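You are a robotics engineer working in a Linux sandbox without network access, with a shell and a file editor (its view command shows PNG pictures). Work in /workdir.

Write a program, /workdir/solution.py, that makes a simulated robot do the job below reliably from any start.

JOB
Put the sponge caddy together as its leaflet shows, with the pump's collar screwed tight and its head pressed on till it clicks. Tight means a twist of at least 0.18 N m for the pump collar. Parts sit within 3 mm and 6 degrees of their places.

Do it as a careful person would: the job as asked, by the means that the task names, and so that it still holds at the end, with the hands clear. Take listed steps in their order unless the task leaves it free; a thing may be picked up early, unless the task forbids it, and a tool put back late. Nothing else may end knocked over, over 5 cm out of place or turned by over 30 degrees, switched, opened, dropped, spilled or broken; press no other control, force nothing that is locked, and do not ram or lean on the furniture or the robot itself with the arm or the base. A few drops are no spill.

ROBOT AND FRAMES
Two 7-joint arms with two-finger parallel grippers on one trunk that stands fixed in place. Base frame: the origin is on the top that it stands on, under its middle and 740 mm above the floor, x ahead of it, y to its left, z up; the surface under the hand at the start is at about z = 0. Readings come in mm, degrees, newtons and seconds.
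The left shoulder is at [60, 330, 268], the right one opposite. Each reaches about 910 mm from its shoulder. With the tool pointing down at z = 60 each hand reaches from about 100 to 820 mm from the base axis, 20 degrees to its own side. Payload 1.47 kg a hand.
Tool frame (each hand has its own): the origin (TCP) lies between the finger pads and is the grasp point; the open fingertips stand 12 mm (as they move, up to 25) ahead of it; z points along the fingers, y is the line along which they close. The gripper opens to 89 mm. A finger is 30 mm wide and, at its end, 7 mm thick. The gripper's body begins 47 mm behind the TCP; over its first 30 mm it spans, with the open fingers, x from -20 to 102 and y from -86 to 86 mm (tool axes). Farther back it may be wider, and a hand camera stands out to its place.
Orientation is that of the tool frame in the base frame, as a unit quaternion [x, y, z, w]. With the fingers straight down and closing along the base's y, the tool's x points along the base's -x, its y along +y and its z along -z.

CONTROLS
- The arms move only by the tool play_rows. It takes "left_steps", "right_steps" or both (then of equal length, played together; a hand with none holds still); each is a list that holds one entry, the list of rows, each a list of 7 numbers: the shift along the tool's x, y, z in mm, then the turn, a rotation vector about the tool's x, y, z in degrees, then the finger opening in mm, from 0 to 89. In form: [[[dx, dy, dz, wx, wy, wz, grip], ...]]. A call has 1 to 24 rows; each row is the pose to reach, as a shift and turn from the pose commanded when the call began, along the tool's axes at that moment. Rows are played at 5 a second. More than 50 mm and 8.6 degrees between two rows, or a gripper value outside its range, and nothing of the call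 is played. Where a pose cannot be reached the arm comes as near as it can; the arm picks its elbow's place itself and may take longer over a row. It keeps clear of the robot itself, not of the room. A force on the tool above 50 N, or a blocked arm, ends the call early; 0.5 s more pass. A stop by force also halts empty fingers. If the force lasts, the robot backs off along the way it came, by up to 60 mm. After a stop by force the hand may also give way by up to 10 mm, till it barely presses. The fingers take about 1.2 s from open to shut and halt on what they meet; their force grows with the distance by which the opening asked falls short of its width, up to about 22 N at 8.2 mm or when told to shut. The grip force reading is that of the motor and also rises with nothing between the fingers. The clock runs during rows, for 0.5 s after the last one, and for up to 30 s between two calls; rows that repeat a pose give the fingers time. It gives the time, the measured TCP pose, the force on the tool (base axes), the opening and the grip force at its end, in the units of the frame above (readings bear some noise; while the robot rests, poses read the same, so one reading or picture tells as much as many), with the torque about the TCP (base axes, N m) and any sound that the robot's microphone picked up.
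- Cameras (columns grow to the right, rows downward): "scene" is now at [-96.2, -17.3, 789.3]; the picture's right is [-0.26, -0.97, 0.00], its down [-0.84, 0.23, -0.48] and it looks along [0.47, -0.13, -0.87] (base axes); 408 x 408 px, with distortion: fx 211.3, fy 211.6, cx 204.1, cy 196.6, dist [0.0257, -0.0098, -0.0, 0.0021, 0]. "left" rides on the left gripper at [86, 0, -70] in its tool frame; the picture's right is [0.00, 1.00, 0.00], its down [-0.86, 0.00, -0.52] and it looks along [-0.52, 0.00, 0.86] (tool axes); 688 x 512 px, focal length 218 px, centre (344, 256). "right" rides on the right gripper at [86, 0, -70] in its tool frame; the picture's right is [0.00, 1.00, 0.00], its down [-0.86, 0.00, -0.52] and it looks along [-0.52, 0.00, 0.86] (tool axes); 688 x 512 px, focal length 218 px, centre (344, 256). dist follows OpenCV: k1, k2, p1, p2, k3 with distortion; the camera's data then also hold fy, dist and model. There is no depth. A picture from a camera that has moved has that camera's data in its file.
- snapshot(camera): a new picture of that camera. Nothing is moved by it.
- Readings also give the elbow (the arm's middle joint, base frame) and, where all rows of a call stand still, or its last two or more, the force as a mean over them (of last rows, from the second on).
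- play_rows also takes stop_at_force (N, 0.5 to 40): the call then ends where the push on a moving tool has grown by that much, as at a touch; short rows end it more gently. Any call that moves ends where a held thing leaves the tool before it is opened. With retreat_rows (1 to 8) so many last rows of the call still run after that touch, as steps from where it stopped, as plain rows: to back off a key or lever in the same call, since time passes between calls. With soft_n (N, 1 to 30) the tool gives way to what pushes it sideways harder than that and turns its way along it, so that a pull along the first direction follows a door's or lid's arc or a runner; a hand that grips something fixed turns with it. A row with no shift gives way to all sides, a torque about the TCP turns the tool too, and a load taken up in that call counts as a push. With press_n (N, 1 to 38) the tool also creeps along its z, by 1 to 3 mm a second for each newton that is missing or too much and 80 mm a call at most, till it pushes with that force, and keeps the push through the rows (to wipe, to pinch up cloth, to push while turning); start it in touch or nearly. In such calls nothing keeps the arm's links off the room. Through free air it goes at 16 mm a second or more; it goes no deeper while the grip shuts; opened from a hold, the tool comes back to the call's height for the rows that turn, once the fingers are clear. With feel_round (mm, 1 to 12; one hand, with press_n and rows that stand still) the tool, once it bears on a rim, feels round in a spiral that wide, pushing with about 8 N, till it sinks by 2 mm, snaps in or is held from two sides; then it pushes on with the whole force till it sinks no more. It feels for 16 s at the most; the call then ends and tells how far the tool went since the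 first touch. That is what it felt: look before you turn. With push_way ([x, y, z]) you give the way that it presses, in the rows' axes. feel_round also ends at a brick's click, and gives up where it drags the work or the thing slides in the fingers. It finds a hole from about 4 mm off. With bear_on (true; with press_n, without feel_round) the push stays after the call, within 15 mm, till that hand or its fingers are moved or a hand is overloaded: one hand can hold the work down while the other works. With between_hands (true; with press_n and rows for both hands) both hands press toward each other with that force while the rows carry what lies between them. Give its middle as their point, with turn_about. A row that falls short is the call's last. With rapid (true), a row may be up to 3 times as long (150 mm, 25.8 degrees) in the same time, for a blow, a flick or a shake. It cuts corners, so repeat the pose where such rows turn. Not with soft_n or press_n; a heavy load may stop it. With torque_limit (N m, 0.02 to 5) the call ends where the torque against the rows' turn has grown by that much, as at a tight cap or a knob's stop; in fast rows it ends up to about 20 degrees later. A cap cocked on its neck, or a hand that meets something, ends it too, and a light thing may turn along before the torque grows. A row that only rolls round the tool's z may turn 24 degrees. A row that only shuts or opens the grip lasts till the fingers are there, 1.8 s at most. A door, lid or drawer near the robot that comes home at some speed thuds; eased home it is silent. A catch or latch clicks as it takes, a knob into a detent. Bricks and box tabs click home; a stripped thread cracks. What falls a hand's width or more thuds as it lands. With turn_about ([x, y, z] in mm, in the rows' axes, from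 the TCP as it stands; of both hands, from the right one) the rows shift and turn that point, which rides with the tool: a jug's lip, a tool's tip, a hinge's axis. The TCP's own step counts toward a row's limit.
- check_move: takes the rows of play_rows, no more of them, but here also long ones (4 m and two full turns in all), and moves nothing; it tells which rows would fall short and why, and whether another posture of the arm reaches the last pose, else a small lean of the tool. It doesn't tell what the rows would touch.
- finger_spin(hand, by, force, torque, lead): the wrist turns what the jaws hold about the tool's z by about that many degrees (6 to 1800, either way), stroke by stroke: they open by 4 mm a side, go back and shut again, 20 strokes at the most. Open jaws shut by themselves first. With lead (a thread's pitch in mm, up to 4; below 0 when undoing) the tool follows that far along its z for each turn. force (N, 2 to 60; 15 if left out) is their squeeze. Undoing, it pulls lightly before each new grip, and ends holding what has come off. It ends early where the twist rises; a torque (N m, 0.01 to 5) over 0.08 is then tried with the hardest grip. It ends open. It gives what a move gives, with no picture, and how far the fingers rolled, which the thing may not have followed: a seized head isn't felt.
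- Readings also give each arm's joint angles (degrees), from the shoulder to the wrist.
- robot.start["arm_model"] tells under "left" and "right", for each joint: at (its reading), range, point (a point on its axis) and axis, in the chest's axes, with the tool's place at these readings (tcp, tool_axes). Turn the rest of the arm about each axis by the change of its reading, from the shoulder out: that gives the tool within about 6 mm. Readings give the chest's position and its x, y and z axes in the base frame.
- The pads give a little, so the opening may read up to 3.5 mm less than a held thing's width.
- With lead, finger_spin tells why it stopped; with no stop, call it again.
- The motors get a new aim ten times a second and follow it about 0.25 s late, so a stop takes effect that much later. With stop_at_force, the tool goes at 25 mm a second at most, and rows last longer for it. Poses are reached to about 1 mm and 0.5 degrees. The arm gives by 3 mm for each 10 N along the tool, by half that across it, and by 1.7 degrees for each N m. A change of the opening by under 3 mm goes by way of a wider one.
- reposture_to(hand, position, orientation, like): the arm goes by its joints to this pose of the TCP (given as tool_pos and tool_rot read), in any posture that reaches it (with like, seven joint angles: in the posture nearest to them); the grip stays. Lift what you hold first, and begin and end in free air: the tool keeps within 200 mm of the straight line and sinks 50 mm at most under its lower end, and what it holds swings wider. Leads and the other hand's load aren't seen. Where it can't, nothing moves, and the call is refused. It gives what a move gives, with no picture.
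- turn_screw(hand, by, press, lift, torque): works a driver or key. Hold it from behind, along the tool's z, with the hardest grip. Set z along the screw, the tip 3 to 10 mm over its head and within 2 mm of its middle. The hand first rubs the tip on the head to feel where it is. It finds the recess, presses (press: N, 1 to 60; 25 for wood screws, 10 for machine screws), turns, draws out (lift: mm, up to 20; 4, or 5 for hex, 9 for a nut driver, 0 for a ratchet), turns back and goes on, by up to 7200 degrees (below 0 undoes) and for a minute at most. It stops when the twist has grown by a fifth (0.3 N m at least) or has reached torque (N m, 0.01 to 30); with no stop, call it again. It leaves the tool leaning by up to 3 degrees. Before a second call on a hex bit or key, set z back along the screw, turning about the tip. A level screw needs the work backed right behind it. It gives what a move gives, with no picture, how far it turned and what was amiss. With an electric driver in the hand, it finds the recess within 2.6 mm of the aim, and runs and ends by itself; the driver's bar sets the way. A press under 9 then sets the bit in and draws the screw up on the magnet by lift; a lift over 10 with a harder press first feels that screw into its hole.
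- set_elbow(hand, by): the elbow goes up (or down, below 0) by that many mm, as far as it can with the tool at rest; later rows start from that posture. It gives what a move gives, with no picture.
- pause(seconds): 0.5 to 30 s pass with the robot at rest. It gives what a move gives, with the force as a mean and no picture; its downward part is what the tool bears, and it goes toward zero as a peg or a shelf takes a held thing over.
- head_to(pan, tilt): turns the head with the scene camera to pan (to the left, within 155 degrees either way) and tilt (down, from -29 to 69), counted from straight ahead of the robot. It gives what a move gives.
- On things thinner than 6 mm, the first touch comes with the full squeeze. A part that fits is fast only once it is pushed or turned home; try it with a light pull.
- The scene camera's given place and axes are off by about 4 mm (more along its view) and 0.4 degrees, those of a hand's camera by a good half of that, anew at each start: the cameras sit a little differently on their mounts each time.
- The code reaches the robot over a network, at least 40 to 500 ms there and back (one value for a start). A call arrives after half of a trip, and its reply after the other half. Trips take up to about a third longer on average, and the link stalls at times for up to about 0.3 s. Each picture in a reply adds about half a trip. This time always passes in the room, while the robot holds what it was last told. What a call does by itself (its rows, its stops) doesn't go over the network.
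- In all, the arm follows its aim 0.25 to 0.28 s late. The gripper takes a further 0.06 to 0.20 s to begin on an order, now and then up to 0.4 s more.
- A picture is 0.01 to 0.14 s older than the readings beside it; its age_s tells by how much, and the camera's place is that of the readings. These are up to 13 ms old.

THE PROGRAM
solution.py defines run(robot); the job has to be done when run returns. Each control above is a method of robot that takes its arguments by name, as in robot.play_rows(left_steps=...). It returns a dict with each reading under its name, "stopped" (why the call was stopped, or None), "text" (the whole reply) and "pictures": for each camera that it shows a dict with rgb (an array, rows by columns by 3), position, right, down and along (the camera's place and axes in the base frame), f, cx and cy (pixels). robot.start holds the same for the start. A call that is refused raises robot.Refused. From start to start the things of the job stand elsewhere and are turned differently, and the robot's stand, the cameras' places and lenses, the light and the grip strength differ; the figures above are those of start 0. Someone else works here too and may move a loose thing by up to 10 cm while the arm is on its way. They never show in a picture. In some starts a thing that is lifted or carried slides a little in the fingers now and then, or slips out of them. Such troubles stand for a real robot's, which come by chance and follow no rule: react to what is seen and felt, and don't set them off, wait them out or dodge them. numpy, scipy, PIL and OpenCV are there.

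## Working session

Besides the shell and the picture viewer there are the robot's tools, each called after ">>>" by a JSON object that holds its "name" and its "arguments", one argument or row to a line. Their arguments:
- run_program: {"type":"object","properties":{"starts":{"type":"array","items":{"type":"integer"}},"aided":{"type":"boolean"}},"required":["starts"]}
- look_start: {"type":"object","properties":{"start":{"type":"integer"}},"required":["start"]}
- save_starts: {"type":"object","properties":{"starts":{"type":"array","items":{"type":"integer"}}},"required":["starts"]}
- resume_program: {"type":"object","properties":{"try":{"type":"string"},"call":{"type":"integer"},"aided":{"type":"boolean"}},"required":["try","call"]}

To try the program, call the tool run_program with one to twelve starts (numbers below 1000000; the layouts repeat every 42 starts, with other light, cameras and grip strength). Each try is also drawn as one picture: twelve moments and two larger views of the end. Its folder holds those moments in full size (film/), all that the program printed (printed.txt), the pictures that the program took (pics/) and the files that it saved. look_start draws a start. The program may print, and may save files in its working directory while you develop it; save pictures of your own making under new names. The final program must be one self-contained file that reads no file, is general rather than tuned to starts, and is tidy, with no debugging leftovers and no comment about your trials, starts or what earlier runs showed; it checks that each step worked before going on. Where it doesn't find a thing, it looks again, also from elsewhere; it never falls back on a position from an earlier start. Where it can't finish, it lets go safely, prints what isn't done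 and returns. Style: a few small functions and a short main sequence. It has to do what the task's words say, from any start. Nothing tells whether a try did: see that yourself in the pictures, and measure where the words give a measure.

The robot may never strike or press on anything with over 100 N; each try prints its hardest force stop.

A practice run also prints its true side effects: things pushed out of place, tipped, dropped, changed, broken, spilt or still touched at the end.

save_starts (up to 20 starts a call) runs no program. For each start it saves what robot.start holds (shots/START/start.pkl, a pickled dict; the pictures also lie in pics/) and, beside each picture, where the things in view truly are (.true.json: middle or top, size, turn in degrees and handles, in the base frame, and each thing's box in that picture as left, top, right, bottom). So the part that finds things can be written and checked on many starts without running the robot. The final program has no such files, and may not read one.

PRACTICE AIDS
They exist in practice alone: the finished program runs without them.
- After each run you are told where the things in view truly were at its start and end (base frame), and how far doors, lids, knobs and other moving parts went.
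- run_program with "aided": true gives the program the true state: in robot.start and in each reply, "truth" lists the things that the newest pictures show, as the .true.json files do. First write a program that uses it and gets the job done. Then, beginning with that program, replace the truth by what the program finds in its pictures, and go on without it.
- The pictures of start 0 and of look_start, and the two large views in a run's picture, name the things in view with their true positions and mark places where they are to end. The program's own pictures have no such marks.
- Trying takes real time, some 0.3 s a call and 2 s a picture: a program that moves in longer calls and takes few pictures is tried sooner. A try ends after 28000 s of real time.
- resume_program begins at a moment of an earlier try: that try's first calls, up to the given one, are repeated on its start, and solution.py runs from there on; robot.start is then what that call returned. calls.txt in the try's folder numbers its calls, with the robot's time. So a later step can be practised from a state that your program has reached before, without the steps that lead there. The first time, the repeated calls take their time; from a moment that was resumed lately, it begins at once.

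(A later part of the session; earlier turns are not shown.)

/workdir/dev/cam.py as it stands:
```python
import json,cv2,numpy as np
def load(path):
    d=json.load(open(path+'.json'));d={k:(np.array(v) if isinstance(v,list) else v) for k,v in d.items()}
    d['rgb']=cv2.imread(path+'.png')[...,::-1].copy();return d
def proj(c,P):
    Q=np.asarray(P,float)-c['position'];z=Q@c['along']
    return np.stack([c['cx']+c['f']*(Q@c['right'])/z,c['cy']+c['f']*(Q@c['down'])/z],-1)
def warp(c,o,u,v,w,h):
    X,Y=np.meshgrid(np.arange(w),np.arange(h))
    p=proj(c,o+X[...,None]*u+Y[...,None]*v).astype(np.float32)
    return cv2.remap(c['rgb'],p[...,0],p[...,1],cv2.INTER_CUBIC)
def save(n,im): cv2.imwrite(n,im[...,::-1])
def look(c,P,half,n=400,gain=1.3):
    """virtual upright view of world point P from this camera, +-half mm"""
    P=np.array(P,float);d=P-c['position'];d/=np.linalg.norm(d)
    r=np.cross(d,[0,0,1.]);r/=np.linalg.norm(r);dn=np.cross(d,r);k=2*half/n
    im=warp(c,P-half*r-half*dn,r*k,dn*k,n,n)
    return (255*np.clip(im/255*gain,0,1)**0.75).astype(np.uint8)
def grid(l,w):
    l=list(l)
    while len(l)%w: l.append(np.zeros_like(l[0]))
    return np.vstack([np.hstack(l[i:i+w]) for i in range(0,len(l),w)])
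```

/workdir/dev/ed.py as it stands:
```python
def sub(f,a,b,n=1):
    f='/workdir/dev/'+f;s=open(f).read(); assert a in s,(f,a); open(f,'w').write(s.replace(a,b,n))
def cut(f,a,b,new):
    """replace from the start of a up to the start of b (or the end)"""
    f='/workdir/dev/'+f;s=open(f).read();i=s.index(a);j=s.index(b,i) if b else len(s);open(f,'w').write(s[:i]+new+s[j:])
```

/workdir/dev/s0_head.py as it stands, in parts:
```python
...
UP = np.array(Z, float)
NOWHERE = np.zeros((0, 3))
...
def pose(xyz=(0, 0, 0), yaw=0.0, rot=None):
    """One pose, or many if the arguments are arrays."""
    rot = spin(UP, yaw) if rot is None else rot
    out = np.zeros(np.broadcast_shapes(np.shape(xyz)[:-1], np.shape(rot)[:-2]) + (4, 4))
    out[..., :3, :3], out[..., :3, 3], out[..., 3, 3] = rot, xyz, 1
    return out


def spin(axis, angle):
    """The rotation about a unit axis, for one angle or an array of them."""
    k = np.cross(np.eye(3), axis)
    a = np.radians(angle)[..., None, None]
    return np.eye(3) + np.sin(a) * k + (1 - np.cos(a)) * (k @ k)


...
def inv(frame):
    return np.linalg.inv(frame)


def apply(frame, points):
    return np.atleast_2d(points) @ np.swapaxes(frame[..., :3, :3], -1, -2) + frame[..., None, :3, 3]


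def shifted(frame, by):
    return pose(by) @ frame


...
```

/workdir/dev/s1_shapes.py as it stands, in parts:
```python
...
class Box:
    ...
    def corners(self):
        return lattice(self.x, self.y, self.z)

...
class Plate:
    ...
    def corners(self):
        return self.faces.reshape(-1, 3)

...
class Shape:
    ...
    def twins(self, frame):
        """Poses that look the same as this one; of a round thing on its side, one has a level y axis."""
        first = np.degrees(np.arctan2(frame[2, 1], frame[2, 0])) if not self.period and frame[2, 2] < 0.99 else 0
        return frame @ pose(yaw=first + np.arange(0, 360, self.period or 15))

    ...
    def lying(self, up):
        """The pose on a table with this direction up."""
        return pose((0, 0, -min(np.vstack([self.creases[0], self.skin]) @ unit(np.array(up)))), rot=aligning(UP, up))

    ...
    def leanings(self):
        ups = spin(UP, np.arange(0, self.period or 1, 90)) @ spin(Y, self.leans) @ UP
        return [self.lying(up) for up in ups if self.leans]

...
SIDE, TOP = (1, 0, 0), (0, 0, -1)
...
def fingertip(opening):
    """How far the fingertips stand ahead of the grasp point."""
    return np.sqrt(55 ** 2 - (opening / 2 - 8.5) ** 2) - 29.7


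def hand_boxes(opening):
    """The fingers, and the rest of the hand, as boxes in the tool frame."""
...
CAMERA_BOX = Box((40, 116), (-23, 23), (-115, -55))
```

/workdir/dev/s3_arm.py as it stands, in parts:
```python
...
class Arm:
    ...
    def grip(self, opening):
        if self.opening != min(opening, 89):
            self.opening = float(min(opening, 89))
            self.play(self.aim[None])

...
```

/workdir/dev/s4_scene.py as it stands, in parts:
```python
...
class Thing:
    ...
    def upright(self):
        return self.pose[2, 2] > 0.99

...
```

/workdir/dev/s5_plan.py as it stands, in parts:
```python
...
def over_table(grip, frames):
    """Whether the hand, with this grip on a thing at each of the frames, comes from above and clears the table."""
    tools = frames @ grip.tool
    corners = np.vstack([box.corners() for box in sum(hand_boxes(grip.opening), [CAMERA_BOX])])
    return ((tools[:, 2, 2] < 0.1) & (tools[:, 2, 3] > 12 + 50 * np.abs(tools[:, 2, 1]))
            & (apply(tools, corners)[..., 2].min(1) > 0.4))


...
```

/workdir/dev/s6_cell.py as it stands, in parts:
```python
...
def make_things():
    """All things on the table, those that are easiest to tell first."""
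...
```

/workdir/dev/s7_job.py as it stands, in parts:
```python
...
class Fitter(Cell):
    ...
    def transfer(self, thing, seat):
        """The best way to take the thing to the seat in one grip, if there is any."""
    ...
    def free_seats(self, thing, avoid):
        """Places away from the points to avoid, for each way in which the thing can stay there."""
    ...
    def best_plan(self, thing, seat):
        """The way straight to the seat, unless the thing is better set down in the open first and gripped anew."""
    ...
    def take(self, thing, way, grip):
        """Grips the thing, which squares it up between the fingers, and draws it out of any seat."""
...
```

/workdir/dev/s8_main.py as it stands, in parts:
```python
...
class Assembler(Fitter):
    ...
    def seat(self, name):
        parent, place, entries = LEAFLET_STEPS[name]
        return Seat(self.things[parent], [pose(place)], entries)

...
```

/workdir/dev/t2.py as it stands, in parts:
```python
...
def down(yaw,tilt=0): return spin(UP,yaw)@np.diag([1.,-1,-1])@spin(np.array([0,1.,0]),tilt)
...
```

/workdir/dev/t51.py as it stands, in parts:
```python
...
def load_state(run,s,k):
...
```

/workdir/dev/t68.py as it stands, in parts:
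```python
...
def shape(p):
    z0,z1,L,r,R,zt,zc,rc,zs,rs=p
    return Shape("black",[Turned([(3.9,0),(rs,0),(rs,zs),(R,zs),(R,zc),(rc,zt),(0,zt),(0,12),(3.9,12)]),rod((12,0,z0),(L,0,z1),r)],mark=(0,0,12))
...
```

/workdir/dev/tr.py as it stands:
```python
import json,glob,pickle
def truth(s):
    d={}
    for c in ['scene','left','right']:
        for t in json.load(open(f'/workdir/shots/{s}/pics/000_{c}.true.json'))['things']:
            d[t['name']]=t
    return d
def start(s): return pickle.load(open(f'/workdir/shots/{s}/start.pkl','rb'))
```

```bash
cd /workdir/dev; cat t51.py; python3 - <<'EOF'
from dv import *
d='/workdir/runs/045_start129'
for f in sorted(glob.glob(d+'/e*.pkl')):
    e=pickle.load(open(f,'rb'))
    if e['thing']=='head':
        p=e['after']['poses']['head'][0];print(f[-7:-4],e['kind'],p[:3,3].round(),p[:3,2].round(2),p[:3,0].round(2))
EOF
grep -n "^HEAD" -A4 s1_shapes.py; sed -n 1,75p s5_plan.py; grep -n "rests\|leanings" s1_shapes.py
```

```text
"""planner on a recorded state: t51.py run start event part"""
from off import *
import off
def load_state(run,s,k):
    d=rdir(run,s);st=pickle.load(open(d+'/start.pkl','rb'));e=pickle.load(open(f'{d}/e{k:03d}.pkl','rb'))['after']
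    f=F2(s%42);f.start=st;f.ch={h:Chain(st,h) for h in f.ch};f.s=s;f.held={}
    cell=Assembler(f);cell.scene=Scene(cell.arms,list(cell.things.values()),e['mat']);cell.parking={a:cell.parking_posture(a) for a in cell.arms}
    for n,(p,fit) in e['poses'].items():
        t=cell.things[n];t.pose,t.fitted=p,fit
        if fit and n in LEAFLET_STEPS: t.seat=cell.seat(n);t.seat.parent.contents+=(t,)
    for a in cell.arms: f.q[a.name]=cell.parking[a];a.parked=True
    r=f.reply()
    for a in cell.arms: a.note(r)
    return cell
def draw(cell,th):
    tops=cell.scene.heights(cell.scene.known())//32/2
    im=cv2.applyColorMap(np.uint8(np.clip(tops*1.6,0,255)),cv2.COLORMAP_TURBO);im[tops==0]=235
    for p in apply(th.pose,th.shape.skin): im.reshape(-1,3)[cells_of(p)]=(255,0,255)
    im=im[200:600,120:700][::-1,::-1];cv2.imwrite('a.png',cv2.resize(im,None,fx=2,fy=2,interpolation=cv2.INTER_NEAREST))
if __name__=='__main__':
    cell=load_state(*map(int,sys.argv[1:4]));th=cell.things[sys.argv[4]];draw(cell,th)
    goal=cell.seat(th.name);planner=cell.planner(th.family(),cell.loose(th))
    names={t.bit:t.name for t in cell.things.values()};names.update({1:'room',2:'colL',4:'colR'})
    for g in th.grips:
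        if not g.firm: continue
        ok=over_table(g,th.shape.twins(th.pose))
        fr=goal.frames(th.shape);up=over_table(g,fr)
        if not ok.any() or not up.any(): continue
        tools=(fr@g.tool)[:,None];lines=np.concatenate([tools,tools@pose([(0,0,-35),(0,0,-70)]),shifted(tools,[28*UP,48*UP])],1)
        met=merged(planner.terrain.meets_hand(lines,g.opening))
        print(g.width,g.tool[:3,3].round(),g.tool[:3,2].round(2),g.tool[:3,0].round(2),[[n for b,n in names.items() if m&b] for m in met],
          [(a.name[0],round(w.cost,1)) for a in cell.arms for w in cell.leave_ways(planner,a,g,th,goal)[:1]],
          [(a.name[0],round(w.cost,1)) for a in cell.arms for w in planner.grip_ways(a,g,th.shape.twins(th.pose),[40*UP])[:1]])
011 search [244. 107.   0.] [-0. -0.  1.] [-0.85 -0.53 -0.  ]
014 track [243. 107.  -0.] [-0. -0.  1.] [-0.85 -0.52 -0.  ]
015 recover [340.  92.  21.] [ 0.  0. -1.] [ 0.94 -0.35  0.  ]
016 track [340.  91.  21.] [ 0.  0. -1.] [ 0.94 -0.35  0.  ]
017 track [171. -85.  49.] [ 0.   -0.01 -1.  ] [-0.65 -0.76  0.01]
018 track [169. -28.  49.] [-0. -0. -1.] [-0.26 -0.96  0.  ]
019 track [165. -29.  49.] [-0.  0. -1.] [ 0.15 -0.99 -0.  ]
020 track [167. -23.  26.] [-0.01 -0.01 -1.  ] [-0.11 -0.99  0.01]
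021 track [167. -26.  21.] [ 0. -0. -1.] [ 0.01 -1.    0.  ]
118 track [167. -25.  21.] [ 0. -0. -1.] [ 0. -1.  0.]
119 track [ 308. -240.   48.] [-0.  0. -1.] [0.15 0.99 0.  ]
120 track [ 310. -241.   29.] [ 0.01 -0.   -1.  ] [-0.01  1.   -0.  ]
121 track [ 310. -241.   21.] [ 0. -0. -1.] [ 0.  1. -0.]
122 track [ 310. -240.   21.] [ 0. -0. -1.] [-0.  1. -0.]
123 track [172. -23.  50.] [-0.    0.01 -1.  ] [-0.89  0.45  0.01]
124 track [178. -19.  28.] [-0. -0. -1.] [-0.88  0.47  0.  ]
125 track [178. -20.  21.] [-0.  0. -1.] [-0.86  0.5   0.  ]
126 track [178. -20.  21.] [-0.  0. -1.] [-0.86  0.5   0.  ]
127 track [ 310. -239.   51.] [ 0.02  0.02 -1.  ] [0.48 0.88 0.03]
128 track [ 302. -238.   26.] [ 0. -0. -1.] [ 0.55  0.84 -0.  ]
129 track [ 304. -239.   20.] [ 0. -0. -1.] [ 0.49  0.87 -0.  ]
130 track [ 304. -239.   20.] [ 0. -0. -1.] [ 0.51  0.86 -0.  ]
131 track [230. -48.  49.] [-0.01  0.02 -1.  ] [-0.5   0.87  0.02]
132 track [230. -46.  28.] [-0.    0.01 -1.  ] [-0.52  0.85  0.01]
133 track [230. -47.  21.] [-0.  0. -1.] [-0.48  0.87  0.  ]
134 track [230. -47.  21.] [-0.  0. -1.] [-0.48  0.88  0.  ]
135 track [ 256. -243.   48.] [-0.    0.01 -1.  ] [-0.85  0.52  0.01]
136 track [ 260. -239.   29.] [ 0.  0. -1.] [-0.86  0.5   0.  ]
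137 track [ 261. -241.   21.] [-0. -0. -1.] [-0.87  0.5   0.  ]
138 track [ 261. -241.   21.] [-0. -0. -1.] [-0.87  0.5   0.  ]
139 track [186. -80.  47.] [-0.01  0.   -1.  ] [-1.   -0.03  0.01]
140 track [188. -74.  29.] [ 0. -0. -1.] [-0.92 -0.38 -0.  ]
141 track [188. -67.  21.] [-0.  0. -1.] [-0.87 -0.5   0.  ]
142 track [188. -67.  21.] [-0.  0. -1.] [-0.87 -0.5   0.  ]
143 track [233. -47.  49.] [ 0.  0. -1.] [0.79 0.61 0.  ]
144 track [228. -42.  29.] [ 0.  0. -1.] [0.98 0.21 0.  ]
145 track [227. -35.  21.] [ 0.  0. -1.] [ 1. -0.  0.]
146 track [227. -36.  21.] [-0.  0. -1.] [ 1.  0. -0.]
147 track [176. -55.  48.] [-0.01  0.   -1.  ] [-0.86  0.5   0.01]
148 track [175. -62.  29.] [-0.  0. -1.] [-0.86  0.51  0.  ]
149 track [174. -62.  21.] [ 0. -0. -1.] [-0.86  0.51 -0.  ]
150 track [174. -62.  21.] [-0.  0. -1.] [-0.86  0.51  0.  ]
151 track [ 309. -237.   48.] [-0.    0.01 -1.  ] [-0.54  0.84  0.01]
152 track [ 315. -238.   28.] [ 0.01 -0.   -1.  ] [-0.5   0.86 -0.01]
153 track [ 316. -240.   21.] [ 0.  0. -1.] [-0.5   0.87  0.  ]
154 track [ 316. -240.   21.] [ 0.  0. -1.] [-0.5   0.87  0.  ]
155 recover [ 316. -240.   21.] [-0. -0. -1.] [ 0.05  1.   -0.  ]
156 track [ 315. -240.   21.] [-0. -0. -1.] [ 0.05  1.   -0.  ]
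157 track [217. -46.  49.] [ 0.01 -0.   -1.  ] [0.5  0.87 0.  ]
158 track [217. -46.  29.] [ 0. -0. -1.] [ 0.49  0.87 -0.  ]
159 track [216. -47.  21.] [-0. -0. -1.] [ 0.5   0.87 -0.  ]
160 track [216. -47.  21.] [-0.  0. -1.] [0.49 0.87 0.  ]
161 track [ 315. -237.   49.] [-0.01  0.01 -1.  ] [-0.48  0.88  0.01]
162 track [ 317. -238.   29.] [-0.  0. -1.] [-0.54  0.84  0.  ]
163 track [ 316. -239.   21.] [ 0.  0. -1.] [-0.48  0.88  0.  ]
164 track [ 315. -239.   21.] [-0.  0. -1.] [-0.48  0.88  0.  ]
258:HEAD = Shape("black", [Turned([(3.9, 0), (11.5, 0), (11.5, 13.5), (13.3, 13.5), (13.3, 19.5), (11.1, 21), (0, 21), (0, 12),
259-                               (3.9, 12)]), rod((12, 0, 17.3), (39.4, 0, 15.5), 3.3)], mark=(0, 0, 12),
260-             lies=[(-0.25, 0.96, 0.16), (-0.25, -0.96, 0.16), TOP], leans=20)
261-POT = Shape("teal", [Turned([(0, 0), (25.9, 0), (25.9, 47.8), (22.8, 47.8), (22.8, 4), (0, 4)])], 0, lies=[SIDE, TOP])
262-BRUSH = Shape("wood bristle", [Turned([(0, 0), (19.6, 0), (19, 25.5), (20.4, 25.5), (20.4, 36), (11, 44), (10.6, 50),


# ---------------------------------------------------------------- planning

BACK_OFF = 70  # how far the open hand stands back from a grip to look at it
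IN_THE_WAY = 2.5  # the cost of having to set a thing aside
PLAY = 12  # how much wider than a thing the fingers open


@dataclass
class Grip:
    tool: np.ndarray  # in the thing's frame
    width: float
    cost: float
    firm: bool  # whether the thing can be fitted with it, or only set down
    play: float = PLAY

    @property
    def opening(self):
        return min(self.width + self.play, 89)


@dataclass
class Pinch:
    """A place where a shape can be gripped, with the fingertips going past its centre by one of the bites."""
    centre: tuple
    closing: tuple
    width: float
    bites: tuple
    cost: float = 0
    firm: bool = True
    about: tuple = None  # the axis to tilt the hand about, if not the closing line
    lean: float = 0  # the best tilt

    def tips(self, floors, axes):
        """Where the fingertips can go, from the centre, and at what cost. Close to a floor, their corners do the work."""
        yield from ((bite * axes[:, 2], 0.6 * rank) for rank, bite in enumerate(self.bites))
        gap = 1.2 - 0.6 * (fingertip(self.width) - fingertip(min(self.width + PLAY, 89)))  # open fingers are shorter
        for up, height in zip(floors[:, :3], floors @ (*self.centre, 1)):
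            side, askew, ahead = up @ axes
            if 1.5 < height < 18 and abs(askew) < 0.1 and ahead < -0.4:
                yield 15 * np.sign(side) * (abs(side) > 0.1) * axes[:, 0] - min(height - gap, 11) * up, 0.3

    def grips(self, shape):
        near = shape.skin[norm(shape.skin - self.centre) < 40]
        floors = np.unique(np.vstack([shape.twins(rest)[:, 2] for rest in shape.rests]).round(3), axis=0)
        for tilt, sense in lattice(wrap(self.lean + np.arange(0, 360, 15)), (1,) if shape.period < 360 else (1, -1)):
            turn = spin(self.about or self.closing, tilt)
            across, ahead = sense * turn @ self.closing, turn @ (X if self.closing == Z else -UP)
            axes = np.column_stack([np.cross(across, ahead), across, ahead])
            for tip, cost in self.tips(floors[floors[:, 2] < 0.99], axes):
                tool = pose(self.centre + tip - ahead * fingertip(self.width), rot=axes)
                points = apply(inv(tool @ pose([(0, 0, -back) for back in (0, 20, 40)])), shape.hull).reshape(-1, 3)
                points = np.vstack([points, apply(inv(tool), near) - UP])
                if not any(box.holds(points).any() for box in sum(hand_boxes(self.width + 1.5), [CAMERA_BOX])):
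                    yield Grip(tool, self.width, self.cost + cost + abs(abs(tilt) - abs(self.lean)) / 30, self.firm)


def spare(centre, closing, width, *bites, cost=2):
    """A pinch that only serves to set a thing down elsewhere."""
    return Pinch(centre, closing, width, bites, cost, False)


@cache
def hand_points(opening):
    """Points on the fingers and points on the rest of the hand."""
    fingers, rest = hand_boxes(opening)
    return np.vstack([box.skin(5) for box in fingers]), np.vstack([box.skin(18) for box in rest + [CAMERA_BOX]])


def over_table(grip, frames):
    """Whether the hand, with this grip on a thing at each of the frames, comes from above and clears the table."""
    tools = frames @ grip.tool
    corners = np.vstack([box.corners() for box in sum(hand_boxes(grip.opening), [CAMERA_BOX])])
    return ((tools[:, 2, 2] < 0.1) & (tools[:, 2, 3] > 12 + 50 * np.abs(tools[:, 2, 1]))
185:    def rests(self):
190:    def leanings(self):
```

```bash
cd /workdir/dev; sed -n 75,100p s5_plan.py; sed -n 180,200p s1_shapes.py; cat > t72.py <<'EOF'
from t51 import *
cell=load_state(45,129,121);th=cell.things['head']
rests=th.shape.rests+th.shape.leanings
print([r[2,:].round(2) for r in rests])
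import collections
C=collections.Counter()
for g in th.grips:
    ok=tuple(int(over_table(g,r[None])[0]) for r in rests)
    if sum(ok)>1: C[(g.width,ok)]+=1
for k,v in sorted(C.items()): print(k,v)
EOF
time python3 t72.py
```

```text
    return ((tools[:, 2, 2] < 0.1) & (tools[:, 2, 3] > 12 + 50 * np.abs(tools[:, 2, 1]))
            & (apply(tools, corners)[..., 2].min(1) > 0.4))


def merged(marks):
    return np.bitwise_or.reduce(marks, -1)


class Terrain:
    """A height map of all that a move can meet. Its checks give the marks of what is in the way, as bits."""

    def __init__(self, scene, without=(), margin=10):
        held = [member for arm in scene.arms if arm.load for member in arm.load.family()]
        tops = scene.heights(scene.known(held + list(without)))
        self.axes, self.margin = scene.mat[:3, :3], margin
        self.maps = {reach: widened(tops, reach).astype(np.int32) for reach in {2, 10, margin, 46 + margin}}
        self.maps[46 + margin] = np.maximum(self.maps[46 + margin], scene.wide_room)

    def marks(self, points, reach, below):
        tops = self.maps[reach].take(cells_of(points))
        return (points[..., 2] - below < tops // 32 / 2) << tops % 32

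    def meets(self, points, reach, below):
        return merged(self.marks(points, reach, below))

    def meets_hand(self, tools, opening, near=True):
    def lying(self, up):
        """The pose on a table with this direction up."""
        return pose((0, 0, -min(np.vstack([self.creases[0], self.skin]) @ unit(np.array(up)))), rot=aligning(UP, up))

    @cached_property
    def rests(self):
        """The poses in which the thing can be on a table, upright first."""
        return [np.eye(4)] + [self.lying(up) for up in self.lies]

    @cached_property
    def leanings(self):
        ups = spin(UP, np.arange(0, self.period or 1, 90)) @ spin(Y, self.leans) @ UP
        return [self.lying(up) for up in ups if self.leans]

    def edges(self, eye):
        """The edge points that can be seen from the eye (in the shape's frame), and their directions."""
        points, ways = joined([self.creases, *(line for solid in self.solids for line in solid.contours(eye, self.step))])
        seen = ~self.hides(points, eye)
        return points[seen], ways[seen]

    def hides(self, points, eye):
[array([0., 0., 1., 0.]), array([-0.25,  0.96,  0.16, 11.35]), array([-0.25, -0.96,  0.16, 11.35]), array([ 0.  ,  0.  , -1.  , 20.53]), array([0.34, 0.  , 0.94, 3.92]), array([0.  , 0.34, 0.94, 3.92]), array([-0.34,  0.  ,  0.94,  3.92]), array([-0.  , -0.34,  0.94,  3.92])]
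(7, (1, 0, 0, 0, 0, 1, 1, 1)) 1
(7, (1, 0, 0, 0, 1, 1, 0, 1)) 5
(7, (1, 0, 0, 0, 1, 1, 1, 1)) 5
(26.4, (1, 0, 0, 0, 0, 0, 1, 0)) 3
(26.4, (1, 0, 0, 0, 0, 1, 1, 1)) 1
(26.4, (1, 0, 0, 0, 1, 0, 0, 0)) 3
(26.4, (1, 0, 0, 0, 1, 0, 1, 0)) 4
(26.4, (1, 0, 0, 0, 1, 1, 0, 1)) 1
(26.4, (1, 0, 0, 0, 1, 1, 1, 1)) 14
(53, (0, 0, 0, 0, 1, 0, 0, 1)) 1
(53, (0, 0, 0, 0, 1, 1, 0, 0)) 1
(53, (0, 0, 1, 0, 0, 0, 0, 1)) 4
(53, (0, 1, 0, 0, 0, 1, 0, 0)) 4
(53, (1, 0, 0, 0, 0, 0, 0, 1)) 1
(53, (1, 0, 0, 0, 0, 1, 0, 0)) 1
(53, (1, 0, 0, 0, 1, 0, 0, 1)) 4
(53, (1, 0, 0, 0, 1, 1, 0, 0)) 4
(53, (1, 0, 0, 0, 1, 1, 0, 1)) 16
(53, (1, 0, 0, 0, 1, 1, 1, 1)) 4
(53, (1, 0, 1, 0, 0, 0, 0, 1)) 1
(53, (1, 1, 0, 0, 0, 1, 0, 0)) 1
real	0m5.347s
user	0m3.107s
sys	0m0.388s
```

```bash
cd /workdir/dev; cat > t72.py <<'EOF'
from dv import *
th=make_things()['head']
rests=th.shape.rests
for k in (3,1):
  print('rest',k)
  for g in th.grips:
    if over_table(g,rests[k][None])[0]:
        T=rests[k]@g.tool
        print('  ',g.width,round(g.cost,1),'tilt',round(np.degrees(np.arccos(-T[2,2]))),'ahead(own)',g.tool[:3,2].round(2),'x',g.tool[:3,0].round(2),'tip',(g.tool[:3,3]+g.tool[:3,2]*fingertip(g.width)).round(1), 'y_z',T[2,1].round(2))
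EOF
python3 t72.py | awk '!s[$0]++' | cut -c1-150 | head -90
```

```text
rest 3
   26.4 4.8 tilt 45 ahead(own) [-0.71  0.    0.71] x [-0.71 -0.   -0.71] tip [-10.6   0.    9.2] y_z 0.0
   26.4 4.8 tilt 45 ahead(own) [0.71 0.   0.71] x [ 0.71  0.   -0.71] tip [10.6  0.   9.2] y_z 0.0
   26.4 5.3 tilt 30 ahead(own) [-0.5   0.    0.87] x [ 0.87 -0.    0.5 ] tip [-13.    0.   12.3] y_z 0.0
   26.4 5.3 tilt 30 ahead(own) [-0.5   0.    0.87] x [-0.87 -0.   -0.5 ] tip [-13.    0.   12.3] y_z 0.0
   26.4 5.3 tilt 30 ahead(own) [0.5  0.   0.87] x [ 0.87  0.   -0.5 ] tip [13.   0.  12.3] y_z 0.0
   26.4 5.3 tilt 30 ahead(own) [0.5  0.   0.87] x [-0.87  0.    0.5 ] tip [13.   0.  12.3] y_z 0.0
   26.4 5.8 tilt 15 ahead(own) [-0.26  0.    0.97] x [ 0.97 -0.    0.26] tip [-14.5   0.   16. ] y_z 0.0
   26.4 5.8 tilt 15 ahead(own) [-0.26  0.    0.97] x [-0.97 -0.   -0.26] tip [-14.5   0.   16. ] y_z 0.0
   26.4 5.8 tilt 15 ahead(own) [0.26 0.   0.97] x [ 0.97  0.   -0.26] tip [14.5  0.  16. ] y_z 0.0
   26.4 5.8 tilt 15 ahead(own) [0.26 0.   0.97] x [-0.97  0.    0.26] tip [14.5  0.  16. ] y_z 0.0
   26.4 6.3 tilt 0 ahead(own) [0. 0. 1.] x [ 1.  0. -0.] tip [ 0.   0.  19.8] y_z 0.0
   26.4 6.3 tilt 0 ahead(own) [0. 0. 1.] x [-1.  0.  0.] tip [ 0.   0.  19.8] y_z 0.0
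   53 6.8 tilt 45 ahead(own) [-0.18  0.68  0.71] x [-0.18  0.69 -0.71] tip [11.6  5.4 10.2] y_z -0.0
   53 6.8 tilt 45 ahead(own) [ 0.18 -0.68  0.71] x [ 0.18 -0.69 -0.71] tip [ 17.  -15.2  10.2] y_z 0.0
   53 6.8 tilt 45 ahead(own) [0.18 0.68 0.71] x [ 0.18  0.69 -0.71] tip [17.  15.2 10.2] y_z -0.0
   53 6.8 tilt 45 ahead(own) [-0.18 -0.68  0.71] x [-0.18 -0.69 -0.71] tip [11.6 -5.4 10.2] y_z 0.0
   26.4 7.2 tilt 0 ahead(own) [0. 0. 1.] x [ 1.  0. -0.] tip [ 0.  0. 19.] y_z 0.0
   26.4 7.2 tilt 0 ahead(own) [0. 0. 1.] x [-1.  0.  0.] tip [ 0.  0. 19.] y_z 0.0
   53 7.3 tilt 30 ahead(own) [-0.13  0.48  0.87] x [ 0.22 -0.84  0.5 ] tip [11.   7.7 13.3] y_z 0.0
   53 7.3 tilt 30 ahead(own) [-0.13  0.48  0.87] x [-0.22  0.84 -0.5 ] tip [11.   7.7 13.3] y_z -0.0
   53 7.3 tilt 30 ahead(own) [ 0.13 -0.48  0.87] x [ 0.22 -0.84 -0.5 ] tip [ 17.6 -17.5  13.3] y_z 0.0
   53 7.3 tilt 30 ahead(own) [ 0.13 -0.48  0.87] x [-0.22  0.84  0.5 ] tip [ 17.6 -17.5  13.3] y_z -0.0
   53 7.3 tilt 30 ahead(own) [0.13 0.48 0.87] x [-0.22 -0.84  0.5 ] tip [17.6 17.5 13.3] y_z 0.0
   53 7.3 tilt 30 ahead(own) [0.13 0.48 0.87] x [ 0.22  0.84 -0.5 ] tip [17.6 17.5 13.3] y_z -0.0
   53 7.3 tilt 30 ahead(own) [-0.13 -0.48  0.87] x [-0.22 -0.84 -0.5 ] tip [11.  -7.7 13.3] y_z 0.0
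   53 7.3 tilt 30 ahead(own) [-0.13 -0.48  0.87] x [0.22 0.84 0.5 ] tip [11.  -7.7 13.3] y_z -0.0
   53 7.5 tilt 15 ahead(own) [-0.07  0.25  0.97] x [ 0.24 -0.94  0.26] tip [14.2 -4.4 18.4] y_z 0.0
   53 7.5 tilt 15 ahead(own) [-0.07  0.25  0.97] x [-0.24  0.94 -0.26] tip [14.2 -4.4 18.4] y_z -0.0
   53 7.5 tilt 15 ahead(own) [ 0.07 -0.25  0.97] x [ 0.24 -0.94 -0.26] tip [14.4 -5.4 18.4] y_z 0.0
   53 7.5 tilt 15 ahead(own) [ 0.07 -0.25  0.97] x [-0.24  0.94  0.26] tip [14.4 -5.4 18.4] y_z -0.0
   53 7.5 tilt 15 ahead(own) [0.07 0.25 0.97] x [-0.24 -0.94  0.26] tip [14.4  5.4 18.4] y_z 0.0
   53 7.5 tilt 15 ahead(own) [0.07 0.25 0.97] x [ 0.24  0.94 -0.26] tip [14.4  5.4 18.4] y_z -0.0
   53 7.5 tilt 15 ahead(own) [-0.07 -0.25  0.97] x [-0.24 -0.94 -0.26] tip [14.2  4.4 18.4] y_z 0.0
   53 7.5 tilt 15 ahead(own) [-0.07 -0.25  0.97] x [0.24 0.94 0.26] tip [14.2  4.4 18.4] y_z -0.0
   7 7.8 tilt 45 ahead(own) [-0.71  0.    0.71] x [-0.71 -0.   -0.71] tip [21.4  0.   8.6] y_z 0.0
   7 7.8 tilt 45 ahead(own) [0.71 0.   0.71] x [ 0.71  0.   -0.71] tip [42.6  0.   8.6] y_z 0.0
   53 7.8 tilt 15 ahead(own) [-0.07  0.25  0.97] x [ 0.24 -0.94  0.26] tip [10.6  9.1 16.9] y_z 0.0
   53 7.8 tilt 15 ahead(own) [-0.07  0.25  0.97] x [-0.24  0.94 -0.26] tip [10.6  9.1 16.9] y_z -0.0
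   53 7.8 tilt 15 ahead(own) [ 0.07 -0.25  0.97] x [ 0.24 -0.94 -0.26] tip [ 18.  -18.9  16.9] y_z 0.0
   53 7.8 tilt 15 ahead(own) [ 0.07 -0.25  0.97] x [-0.24  0.94  0.26] tip [ 18.  -18.9  16.9] y_z -0.0
   53 7.8 tilt 15 ahead(own) [0.07 0.25 0.97] x [-0.24 -0.94  0.26] tip [18.  18.9 16.9] y_z 0.0
   53 7.8 tilt 15 ahead(own) [0.07 0.25 0.97] x [ 0.24  0.94 -0.26] tip [18.  18.9 16.9] y_z -0.0
   53 7.8 tilt 15 ahead(own) [-0.07 -0.25  0.97] x [-0.24 -0.94 -0.26] tip [10.6 -9.1 16.9] y_z 0.0
   53 7.8 tilt 15 ahead(own) [-0.07 -0.25  0.97] x [0.24 0.94 0.26] tip [10.6 -9.1 16.9] y_z -0.0/workdir/dev/t72.py:9: RuntimeWarning: invalid value encountered in arccos
  print('  ',g.width,round(g.cost,1),'tilt',round(np.degrees(np.arccos(-T[2,2]))),'ahead(own)',g.tool[:3,2].round(2),'x',g.tool[:3,0].round(2),'tip',(g.tool[:3,3]+g.tool[:3,2]*fingertip(g.width)).round(1), 'y_z',T[2,1].round(2))
Traceback (most recent call last):
  File "/workdir/dev/t72.py", line 9, in <module>
    print('  ',g.width,round(g.cost,1),'tilt',round(np.degrees(np.arccos(-T[2,2]))),'ahead(own)',g.tool[:3,2].round(2),'x',g.tool[:3,0].round(2),'tip',(g.tool[:3,3]+g.tool[:3,2]*fingertip(g.width)).round(1), 'y_z',T[2,1].round(2))
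                                              ~~~~~^^^^^^^^^^^^^^^^^^^^^^^^^^^^^^^^
ValueError: cannot convert float NaN to integer
```

```bash
cd /workdir/dev; sed -n 108,128p s1_shapes.py; grep -n "leanings" s*.py; sed -n 1,45p ../runs/045_start129/printed.txt | cut -c1-150 | grep -n -i "grid\|site"; cat > t73.py <<'EOF'
from dv import *
for n,th in make_things().items():
    if not th.pinches or not th.shape.lies: continue
    sh=th.shape;R=sh.rests+sh.leanings
    ok=np.array([[over_table(g,sh.twins(r)).any() for r in R] for g in th.grips]).astype(int)
    M=ok.T@ok;firm=np.array([g.firm for g in th.grips])@(ok*ok[:,:1])
    print(n,len(sh.rests),'rests');
    for i in range(1,len(sh.rests)): print('   ',R[i][2,:3].round(2),M[i])
EOF
python3 t73.py
```

```text
def tube(x, y, inner, outer, z):
    return Turned([(inner, z[0]), (outer, z[0]), (outer, z[1]), (inner, z[1])], pose((x, y, 0)))


class Shape:
    """A rigid thing made of solids. It looks the same after a turn by period about z (0: after any).

    Its first paint is the one at the point mark. When it has fallen over, one of the directions lies is up.
    Let go at the angle leans, it settles upright."""

    def __init__(self, paints, solids, period=360, mark=None, lies=(), leans=0):
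        self.paints, self.solids, self.period = tuple(paints.split()), solids, period
        self.lies, self.leans = lies, leans
        corners = np.vstack([solid.corners() for solid in solids])
        self.low, self.high = corners.min(0), corners.max(0)
        self.middle, self.size = (self.low + self.high) / 2, self.high - self.low
        self.mark = self.middle if mark is None else np.array(mark, float)
        self.step = np.clip(self.size.max() / 30, 2, 4)
        self.sketched = {}

s1_shapes.py:190:    def leanings(self):
s7_job.py:129:        for rest in [upright] * (thing.shape not in (PUMP, RAIL)) + thing.shape.leanings * (not thing.upright) + fallen:
13:[9]search grid 0.54 [[-0.0, -0.0, 1.0], [415.3, -432.5, -0.0]]
20:site [ 213. -225.] 179.0 [1.1 2.5 inf]
21:site [ 232. -224.] -160.0 [0.9 0.1 inf]
22:site [ 213. -163.] -160.0 [1.1 0.1 3.2 0.1 0.1 0.7 0.2 inf]
23:site [295.  76.] 160.0 [1.6 0.2 0.8 0.1 0.1 0.1 0.2 0.3 0.1 0.3]
24:site [295.  76.] 160.0 [0.3 inf]
25:set aside grid
26:plan grid table right grip 2.6 cost 6.4 (0, [65, 22, -70, 149, 43, 30, -138], 0) (0, [66, -7, 0, 168, 0, 19, -24], 0)
27:[12]  track grid worth 1.00 [0.51 0.43 0.4 ] score 0.59 [-0.7 -0.  -0. ] [-0.  -0.  -0.2] 
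28:gripped grid 0.2 [-0.9  0.  18. ]
29:the fingers did not get hold of the grid; trying again
30:site [295.  76.] 160.0 [ 1. inf]
31:set aside grid
32:plan grid table right grip 2.6 cost 9.4 (0, [65, 21, -70, 149, 43, 30, -137], 0) (0, [75, -7, 0, 168, 0, 19, -135], 0)
33:[13]  track grid worth 1.00 [0.28 0.22 0.43] score 0.65 [-16.9  -2.6  -0.1] [ 0.2 -0.   0.8] 
34:site [295.  76.] 160.0 [0.3 4.1 0.  0.2 0.  2.4 inf]
flask 2 rests
    [1. 0. 0.] [ 4 25]
pot 3 rests
    [1. 0. 0.] [ 8 57  3]
    [ 0.  0. -1.] [ 0  3 25]
rail 2 rests
    [0.   1.   0.02] [18 18]
pump 2 rests
    [0.99 0.   0.11] [39 72]
divider 2 rests
    [1. 0. 0.] [ 2 60]
brush 2 rests
    [ 1.    0.   -0.07] [ 9 34]
pan 2 rests
    [-0.   -0.09 -1.  ] [ 0 98  0  0  0 11]
grid 3 rests
    [-0.   -0.78 -0.63] [ 0 19  0  4 19]
    [ 0.62  0.   -0.78] [ 0  0 95 32  4]
collar 3 rests
    [1. 0. 0.] [  0 290   0  13]
    [ 0.  0. -1.] [ 0  0 18  0]
head 4 rests
    [-0.25  0.96  0.16] [ 1 21  0  0  0  5  0  0]
    [-0.25 -0.96  0.16] [ 1  0 21  0  0  0  0  5]
    [ 0.  0. -1.] [ 0  0  0 60  0  0  0  0]
```

```bash
cd /workdir/dev; grep -n "^COLLAR" -A2 s1_shapes.py; python3 - <<'EOF'
from ed import *
sub('s1_shapes.py','''    Let go at the angle leans, it settles upright."""

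    def __init__(self, paints, solids, period=360, mark=None, lies=(), leans=0):
        self.paints, self.solids, self.period = tuple(paints.split()), solids, period
        self.lies, self.leans = lies, leans
''','''    Let go at the angle leans, it settles upright; let go with its x up from the height falls, it ends on its side."""

    def __init__(self, paints, solids, period=360, mark=None, lies=(), leans=0, falls=0):
        self.paints, self.solids, self.period = tuple(paints.split()), solids, period
        self.lies, self.leans, self.falls = lies, leans, falls
''')
sub('s1_shapes.py','''        ups = spin(UP, np.arange(0, self.period or 1, 90)) @ spin(Y, self.leans) @ UP
        return [self.lying(up) for up in ups if self.leans]
''','''        """The poses to let the thing go in where the fingers cannot set it right down."""
        ups = spin(UP, np.arange(0, self.period or 1, 90)) @ spin(Y, self.leans) @ UP
        return [self.lying(up) for up in ups if self.leans] + [shifted(self.lying(SIDE), self.falls * UP)] * bool(self.falls)
''')
sub('s1_shapes.py','TOP], leans=20)\nPOT','TOP], leans=20, falls=9)\nPOT')
EOF
grep -n "^SIDE\|SIDE, TOP =" s1_shapes.py
```

```text
256:COLLAR = Shape("black", [Turned([(14.4, 0), (17.5, 0), (17.5, 17.6), (16.8, 19), (8.5, 19), (8.5, 16.5), (14.4, 16.5)])], 0,
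257-               lies=[SIDE, TOP], leans=30)
258-HEAD = Shape("black", [Turned([(3.9, 0), (11.5, 0), (11.5, 13.5), (13.3, 13.5), (13.3, 19.5), (11.1, 21), (0, 21), (0, 12),
231:SIDE, TOP = (1, 0, 0), (0, 0, -1)
```

```bash
cd /workdir/dev; python3 - <<'EOF'
from ed import *
sub('s1_shapes.py','lies=[SIDE, TOP], leans=30)','lies=[SIDE, TOP], leans=30, falls=6)')
sub('s1_shapes.py','self.lying(SIDE), self.falls','self.lying(X), self.falls')
EOF
python3 t73.py | grep -A4 "collar\|head"; cat > t74.py <<'EOF'
from t51 import *
def tell(cell,th,tag):
    t=time.time();p=cell.best_plan(th,cell.seat(th.name))
    print(tag,f'{time.time()-t:.0f}s',p and (p.take.arm.name,p.grip.width,round(p.cost,1),bool(p.seat.parent),(p.leave.tools[0]@inv(p.grip.tool))[2].round(2)),flush=True)
name=sys.argv[1]
cell=load_state(45,129,121 if name=='head' else 100);th=cell.things[name]
for xy,yaw in (((310,-241),90),((167,-25),-90),((343,-282),131)):
    if name=='collar': cell.things['head'].pose=pose((400,-260,0))
    for k in ((3,1) if name=='head' else (2,1)):
        th.pose=pose((*xy,0),yaw)@th.shape.rests[k];tell(cell,th,(name,xy,k))
EOF
(timeout 280 python3 t74.py head & timeout 280 python3 t74.py collar; wait)
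```

```text
collar 3 rests
    [1. 0. 0.] [  0 290   0  13 290]
    [ 0.  0. -1.] [ 0  0 18  0  3]
head 4 rests
    [-0.25  0.96  0.16] [ 1 21  0  0  0  5  0  0  0]
    [-0.25 -0.96  0.16] [ 1  0 21  0  0  0  0  5  0]
    [ 0.  0. -1.] [ 0  0  0 60  0  0  0  0  1]
('collar', (310, -241), 2) 49s ('right', 34, np.float64(11.8), False, array([ 1. ,  0. ,  0. , 23.5]))
('collar', (310, -241), 1) 104s ('right', 34, np.float64(4.4), False, array([0.43, 0.25, 0.87, 8.75]))
('head', (310, -241), 3) 182s None
('collar', (167, -25), 2) 36s ('left', 34, np.float64(10.1), False, array([ 1. ,  0. ,  0. , 23.5]))
('head', (310, -241), 1) 70s ('left', 21, np.float64(5.5), False, array([-0.25,  0.96,  0.16, 11.35]))
```

```bash
cd /workdir/dev; ps aux --sort=-%cpu | head -5 | cut -c1-150; sed -n 100,229p s5_plan.py
```

```text
USER       PID %CPU %MEM    VSZ   RSS TTY      STAT START   TIME COMMAND
root        53  0.6  0.0      0     0 ?        S    Dec22   8:00 [kswapd0]
root     10005  0.3  0.0      0     0 ?        I    Dec22   1:54 [kdamond.0]
root         1  0.3  0.3  67744 15188 ?        S<Ll Dec22   3:41 /process_api --firecracker-init --addr 0.0.0.0:2024 --max-ws-buffer-size 32768 --bloc
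    def meets_hand(self, tools, opening, near=True):
        fingers, rest = (apply(tools, points) for points in hand_points(round(opening)))
        if near:
            return self.meets(fingers, 2, 0.4) | self.meets(rest, self.margin, 3)
        return self.meets(fingers, 10, 8) | self.meets(rest, 10, 5)

    def meets_arm(self, arm, postures, others):
        """What the links meet. The robot itself, with the other arm as the balls others, counts as part of the room."""
        balls = arm.chain.balls(postures)
        links, gaps = self.marks(balls, 46 + self.margin, 42 + self.margin), norm(balls[..., None, :] - others)
        crowded = (gaps[..., :len(LINKS), :] < 110).any((-1, -2)) | (gaps[..., :UPPER_ARM] < 132).any((-1, -2))
        crowded |= (norm(balls[..., -len(HAND):, None, :] - balls[..., None, :UPPER_ARM, :]) < 130).any((-1, -2))
        return merged(links[..., :UPPER_ARM]) & ~COLUMNS[arm.name] | merged(links[..., UPPER_ARM:len(LINKS)]) | ROOM * crowded


@dataclass
class Way:
    """How one arm gets along a line of tool poses, the first of which is where it does its work."""
    arm: Arm
    tools: np.ndarray
    postures: np.ndarray
    cost: float
    blockers: int
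    choice: int


class Planner:
    """Finds postures and routes for the table as it is now; idle tells each arm where the other one will be.

    Things with the marks movable may be in the way, at a cost. The more restless, the more it leaves to chance."""

    def __init__(self, terrain, idle, movable=0, restless=0.0):
        self.terrain, self.idle, self.movable, self.restless = terrain, idle, movable, restless

    def ways(self, arm, lines, blockers, fold=False):
        """The ways along those lines of tool poses that have one, best first; with fold, also with a folded wrist."""
        wrists = norm(lines[:, 0, :3, 3] - 250 * lines[:, 0, :3, 2] - arm.chain.shoulder)
        choices = np.flatnonzero((blockers & ~self.movable == 0) & (wrists < 730))
        found = []
        for stances, good, reach in ((STANCES[:1], 0, 2000), (STANCES[1:], 1, 2000), (FOLDED, 3.5, 235 * fold)):
            choices = choices[norm((lines[choices, 0, :3, 3] - arm.chain.shoulder)[:, :2]) < reach]
            if len(choices) and min([way.cost for way in found], default=9) > good:
                found += self.solved(arm, lines, np.repeat(choices, len(stances)), np.tile(stances, (len(choices), 1)),
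                                     blockers)
        return sorted(found, key=lambda way: way.cost)

    def solved(self, arm, lines, choices, stances, blockers):
        first, there = arm.chain.solve(lines[choices, 0], stances)
        sound = there & np.isfinite(arm.chain.strain(first))
        choices = choices[sound]
        if not sound.any():
            return []
        postures, costs = [first[sound]], CHANCE.exponential(self.restless, len(choices))
        for goals in np.swapaxes(lines[choices, 1:], 0, 1):
            moved, there = arm.chain.approach(postures[-1], goals, 5)
            postures.append(moved)
            costs[~there] = np.inf
        postures = np.stack(postures, 1)
        costs += arm.chain.strain(postures).max(1)
        costs += 3 * arm.misgivings(postures).max(1)
        met = merged(self.terrain.meets_arm(arm, postures, self.idle[arm])) | blockers[choices]
        return [Way(arm, lines[choice], row, cost + IN_THE_WAY * int(marks).bit_count(), int(marks), choice)
                for choice, row, cost, marks in zip(choices, postures, costs, met)
                if cost < np.inf and not marks & ~self.movable]

    def free_ways(self, arm, lines, opening):
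        """Ways for an empty hand that keeps well clear of everything."""
        return self.ways(arm, lines, merged(self.terrain.meets_hand(lines, opening, near=False)))

    def grip_ways(self, arm, grip, frames, shifts, blockers=0, fold=False):
        """Ways to hold a thing at one of the frames: the grip, two poses behind it, and the grip shifted."""
        tools, upper = (frames @ grip.tool)[:, None], over_table(grip, frames)
        if not upper.any():
            return []
        backs = tools @ pose([(0, 0, -BACK_OFF / 2), (0, 0, -BACK_OFF)])
        lines = np.concatenate([tools, backs, shifted(tools, shifts)], 1)
        met = np.full(len(frames), ROOM)
        met[upper] = merged(self.terrain.meets_hand(lines[upper], grip.opening))
        return self.ways(arm, lines, met | blockers, fold)

    def clear(self, arm, start, end, cargo, grace=0):
        """Whether the arm can swing between two postures, with the points cargo riding on the tool.

        An arm that starts closer to something than it should has grace steps to get away from it."""
        postures = np.linspace(start, end, int(np.abs(end - start).max() / 1.2) + 2)
        links = self.terrain.meets_arm(arm, postures, self.idle[arm])
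        if links[grace:].any() or (links & ~links[0]).any():
            return False
        points = apply(arm.chain.forward(postures)[2], np.vstack([*hand_points(round(arm.width)), cargo]))
        crowding = np.count_nonzero(self.terrain.marks(points, 10, 8), 1)
        return not crowding[grace:].any() and crowding.max() == crowding[0]

    def raised(self, arm, posture):
        """The posture, then those that it becomes as the tool rises, with the tool's height in each."""
        found, tool = [], arm.chain.forward(posture)[2]
        for rise in np.arange(0, max(460 - tool[2, 3], 1), 15):
            (posture,), (there,) = arm.chain.approach(posture[None], shifted(tool, rise * UP)[None], 3)
            if rise and (not there or np.isinf(arm.chain.strain(posture)) or arm.misgivings(posture, 8)
                         or self.terrain.meets_arm(arm, posture, self.idle[arm]) & ROOM):
                break
            found.append((tool[2, 3] + rise, posture))
        return found

    def vias(self, arm, first, last):
        """Postures to try on a detour: away from the side wall, upright halfway, and then ever farther afield."""
        for posture in (first, last):
            goals = shifted(arm.chain.forward(posture)[2], lattice((0, -50, 50), (60, 120), (0, -60)) @ self.terrain.axes.T)
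            yield from arm.chain.approach(np.tile(posture, (len(goals), 1)), goals)[0]
        turn, roll = (first[0] + first[2] + last[0] + last[2]) / 2, (first[6] + last[6]) / 2
        for swing, lean, bend in lattice((0, -40, 40), (0, -25), (60, 100)):
            yield np.array([turn - swing, lean, swing, bend, 0, 180 - bend - lean, roll])
        for spread in np.linspace(8, 40, 500):
            yield first + (last - first) * np.clip(CHANCE.uniform(-0.5, 1.5), 0, 1) + spread * CHANCE.normal(size=7)

    def route(self, arm, goal, cargo):
        """The postures to swing through, from straight above the arm to straight above the goal, kept low."""
        ups, downs = self.raised(arm, arm.posture), self.raised(arm, goal)
        for height in np.arange(min(ups[0][0], downs[0][0], 470), 480, 15):
            ends = [next((posture for z, posture in side if z >= height - 7), side[-1][1]) for side in (ups, downs)]
            if self.clear(arm, *ends, cargo):
                return ends
        trees = [[[end]] for end in ends]
        for via in (via for via in self.vias(arm, *ends) if np.isfinite(arm.chain.strain(via)) and not arm.misgivings(via)):
            for tree in trees:
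                paths = [tree[0]] + sorted(tree[1:], key=lambda path: norm(path[-1] - via))[:2]
                path = next((path for path in paths if self.clear(arm, path[-1], via, cargo, 10 * (len(path) == 1))), None)
                tree += [path + [via]] if path else []
            if trees[0][-1][-1] is trees[1][-1][-1]:
                return trees[0][-1] + trees[1][-1][-2::-1]
        raise Failed(f"there is no free route for the {arm.name} arm")
```

```bash
cd /workdir/dev; cat > t74.py <<'EOF'
from t51 import *
cell=load_state(45,129,121);th=cell.things['head'];perch=th.shape.leanings[-1];down=th.shape.rests[3]
for g in th.grips:
    if over_table(g,down[None])[0] and (perch@g.tool)[2,2]<-0.5:
        T=perch@g.tool;corners=np.vstack([box.corners() for box in sum(hand_boxes(g.opening),[CAMERA_BOX])])
        print(g.width,round(g.cost,1),'ahead',T[2,2].round(2),'x',T[2,0].round(2),'tcp z',T[2,3].round(1),'lowest',apply(T,corners)[:,2].min().round(1),over_table(g,perch[None]))
t=time.time();seats=list(cell.free_seats(th,NOWHERE));print(len(seats),[len(s.places) for s in seats],time.time()-t)
for k,seat in enumerate(seats):
    t=time.time();p=cell.transfer(th,seat);print(k,np.array(seat.places)[0][2].round(2),p and round(p.cost,1),round(time.time()-t,1),flush=True)
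EOF
timeout 120 python3 t74.py; grep -n "CAMERA_BOX =\|def hand_boxes" -A8 s1_shapes.py | head -30
```

```text
26.4 4.8 ahead -0.71 x -0.71 tcp z 29.4 lowest -13.7 [False]
7 7.8 ahead -0.71 x -0.71 tcp z 61.4 lowest 18.3 [ True]
9 [96, 96, 96, 96, 96, 96, 96, 96, 96] 0.6915736198425293
0 [0. 0. 1. 0.] None 2.5
1 [0.34 0.   0.94 3.92] None 2.2
2 [0.   0.34 0.94 3.92] None 2.4
3 [-0.34  0.    0.94  3.92] None 2.6
4 [-0.   -0.34  0.94  3.92] None 2.5
5 [ 1.    0.    0.   22.26] 13.0 2.8
6 [-0.25  0.96  0.16 11.35] None 2.3
7 [-0.25 -0.96  0.16 11.35] None 2.4
8 [ 0.    0.   -1.   20.53] 6.7 1.6
282:def hand_boxes(opening):
283-    """The fingers, and the rest of the hand, as boxes in the tool frame."""
284-    half, tip = opening / 2, fingertip(opening)
285-
286-    def pair(x, y, z):
287-        return [Box(x, y, z), Box(x, (-y[1], -y[0]), z)]
288-
289-    return (pair((-15, 15), (half, half + 7), (tip - 39, tip))
290-            + pair((-10, 10), (half + 7, half + 13), (tip - 40, tip - 9))
--
297:CAMERA_BOX = Box((40, 116), (-23, 23), (-115, -55))
```

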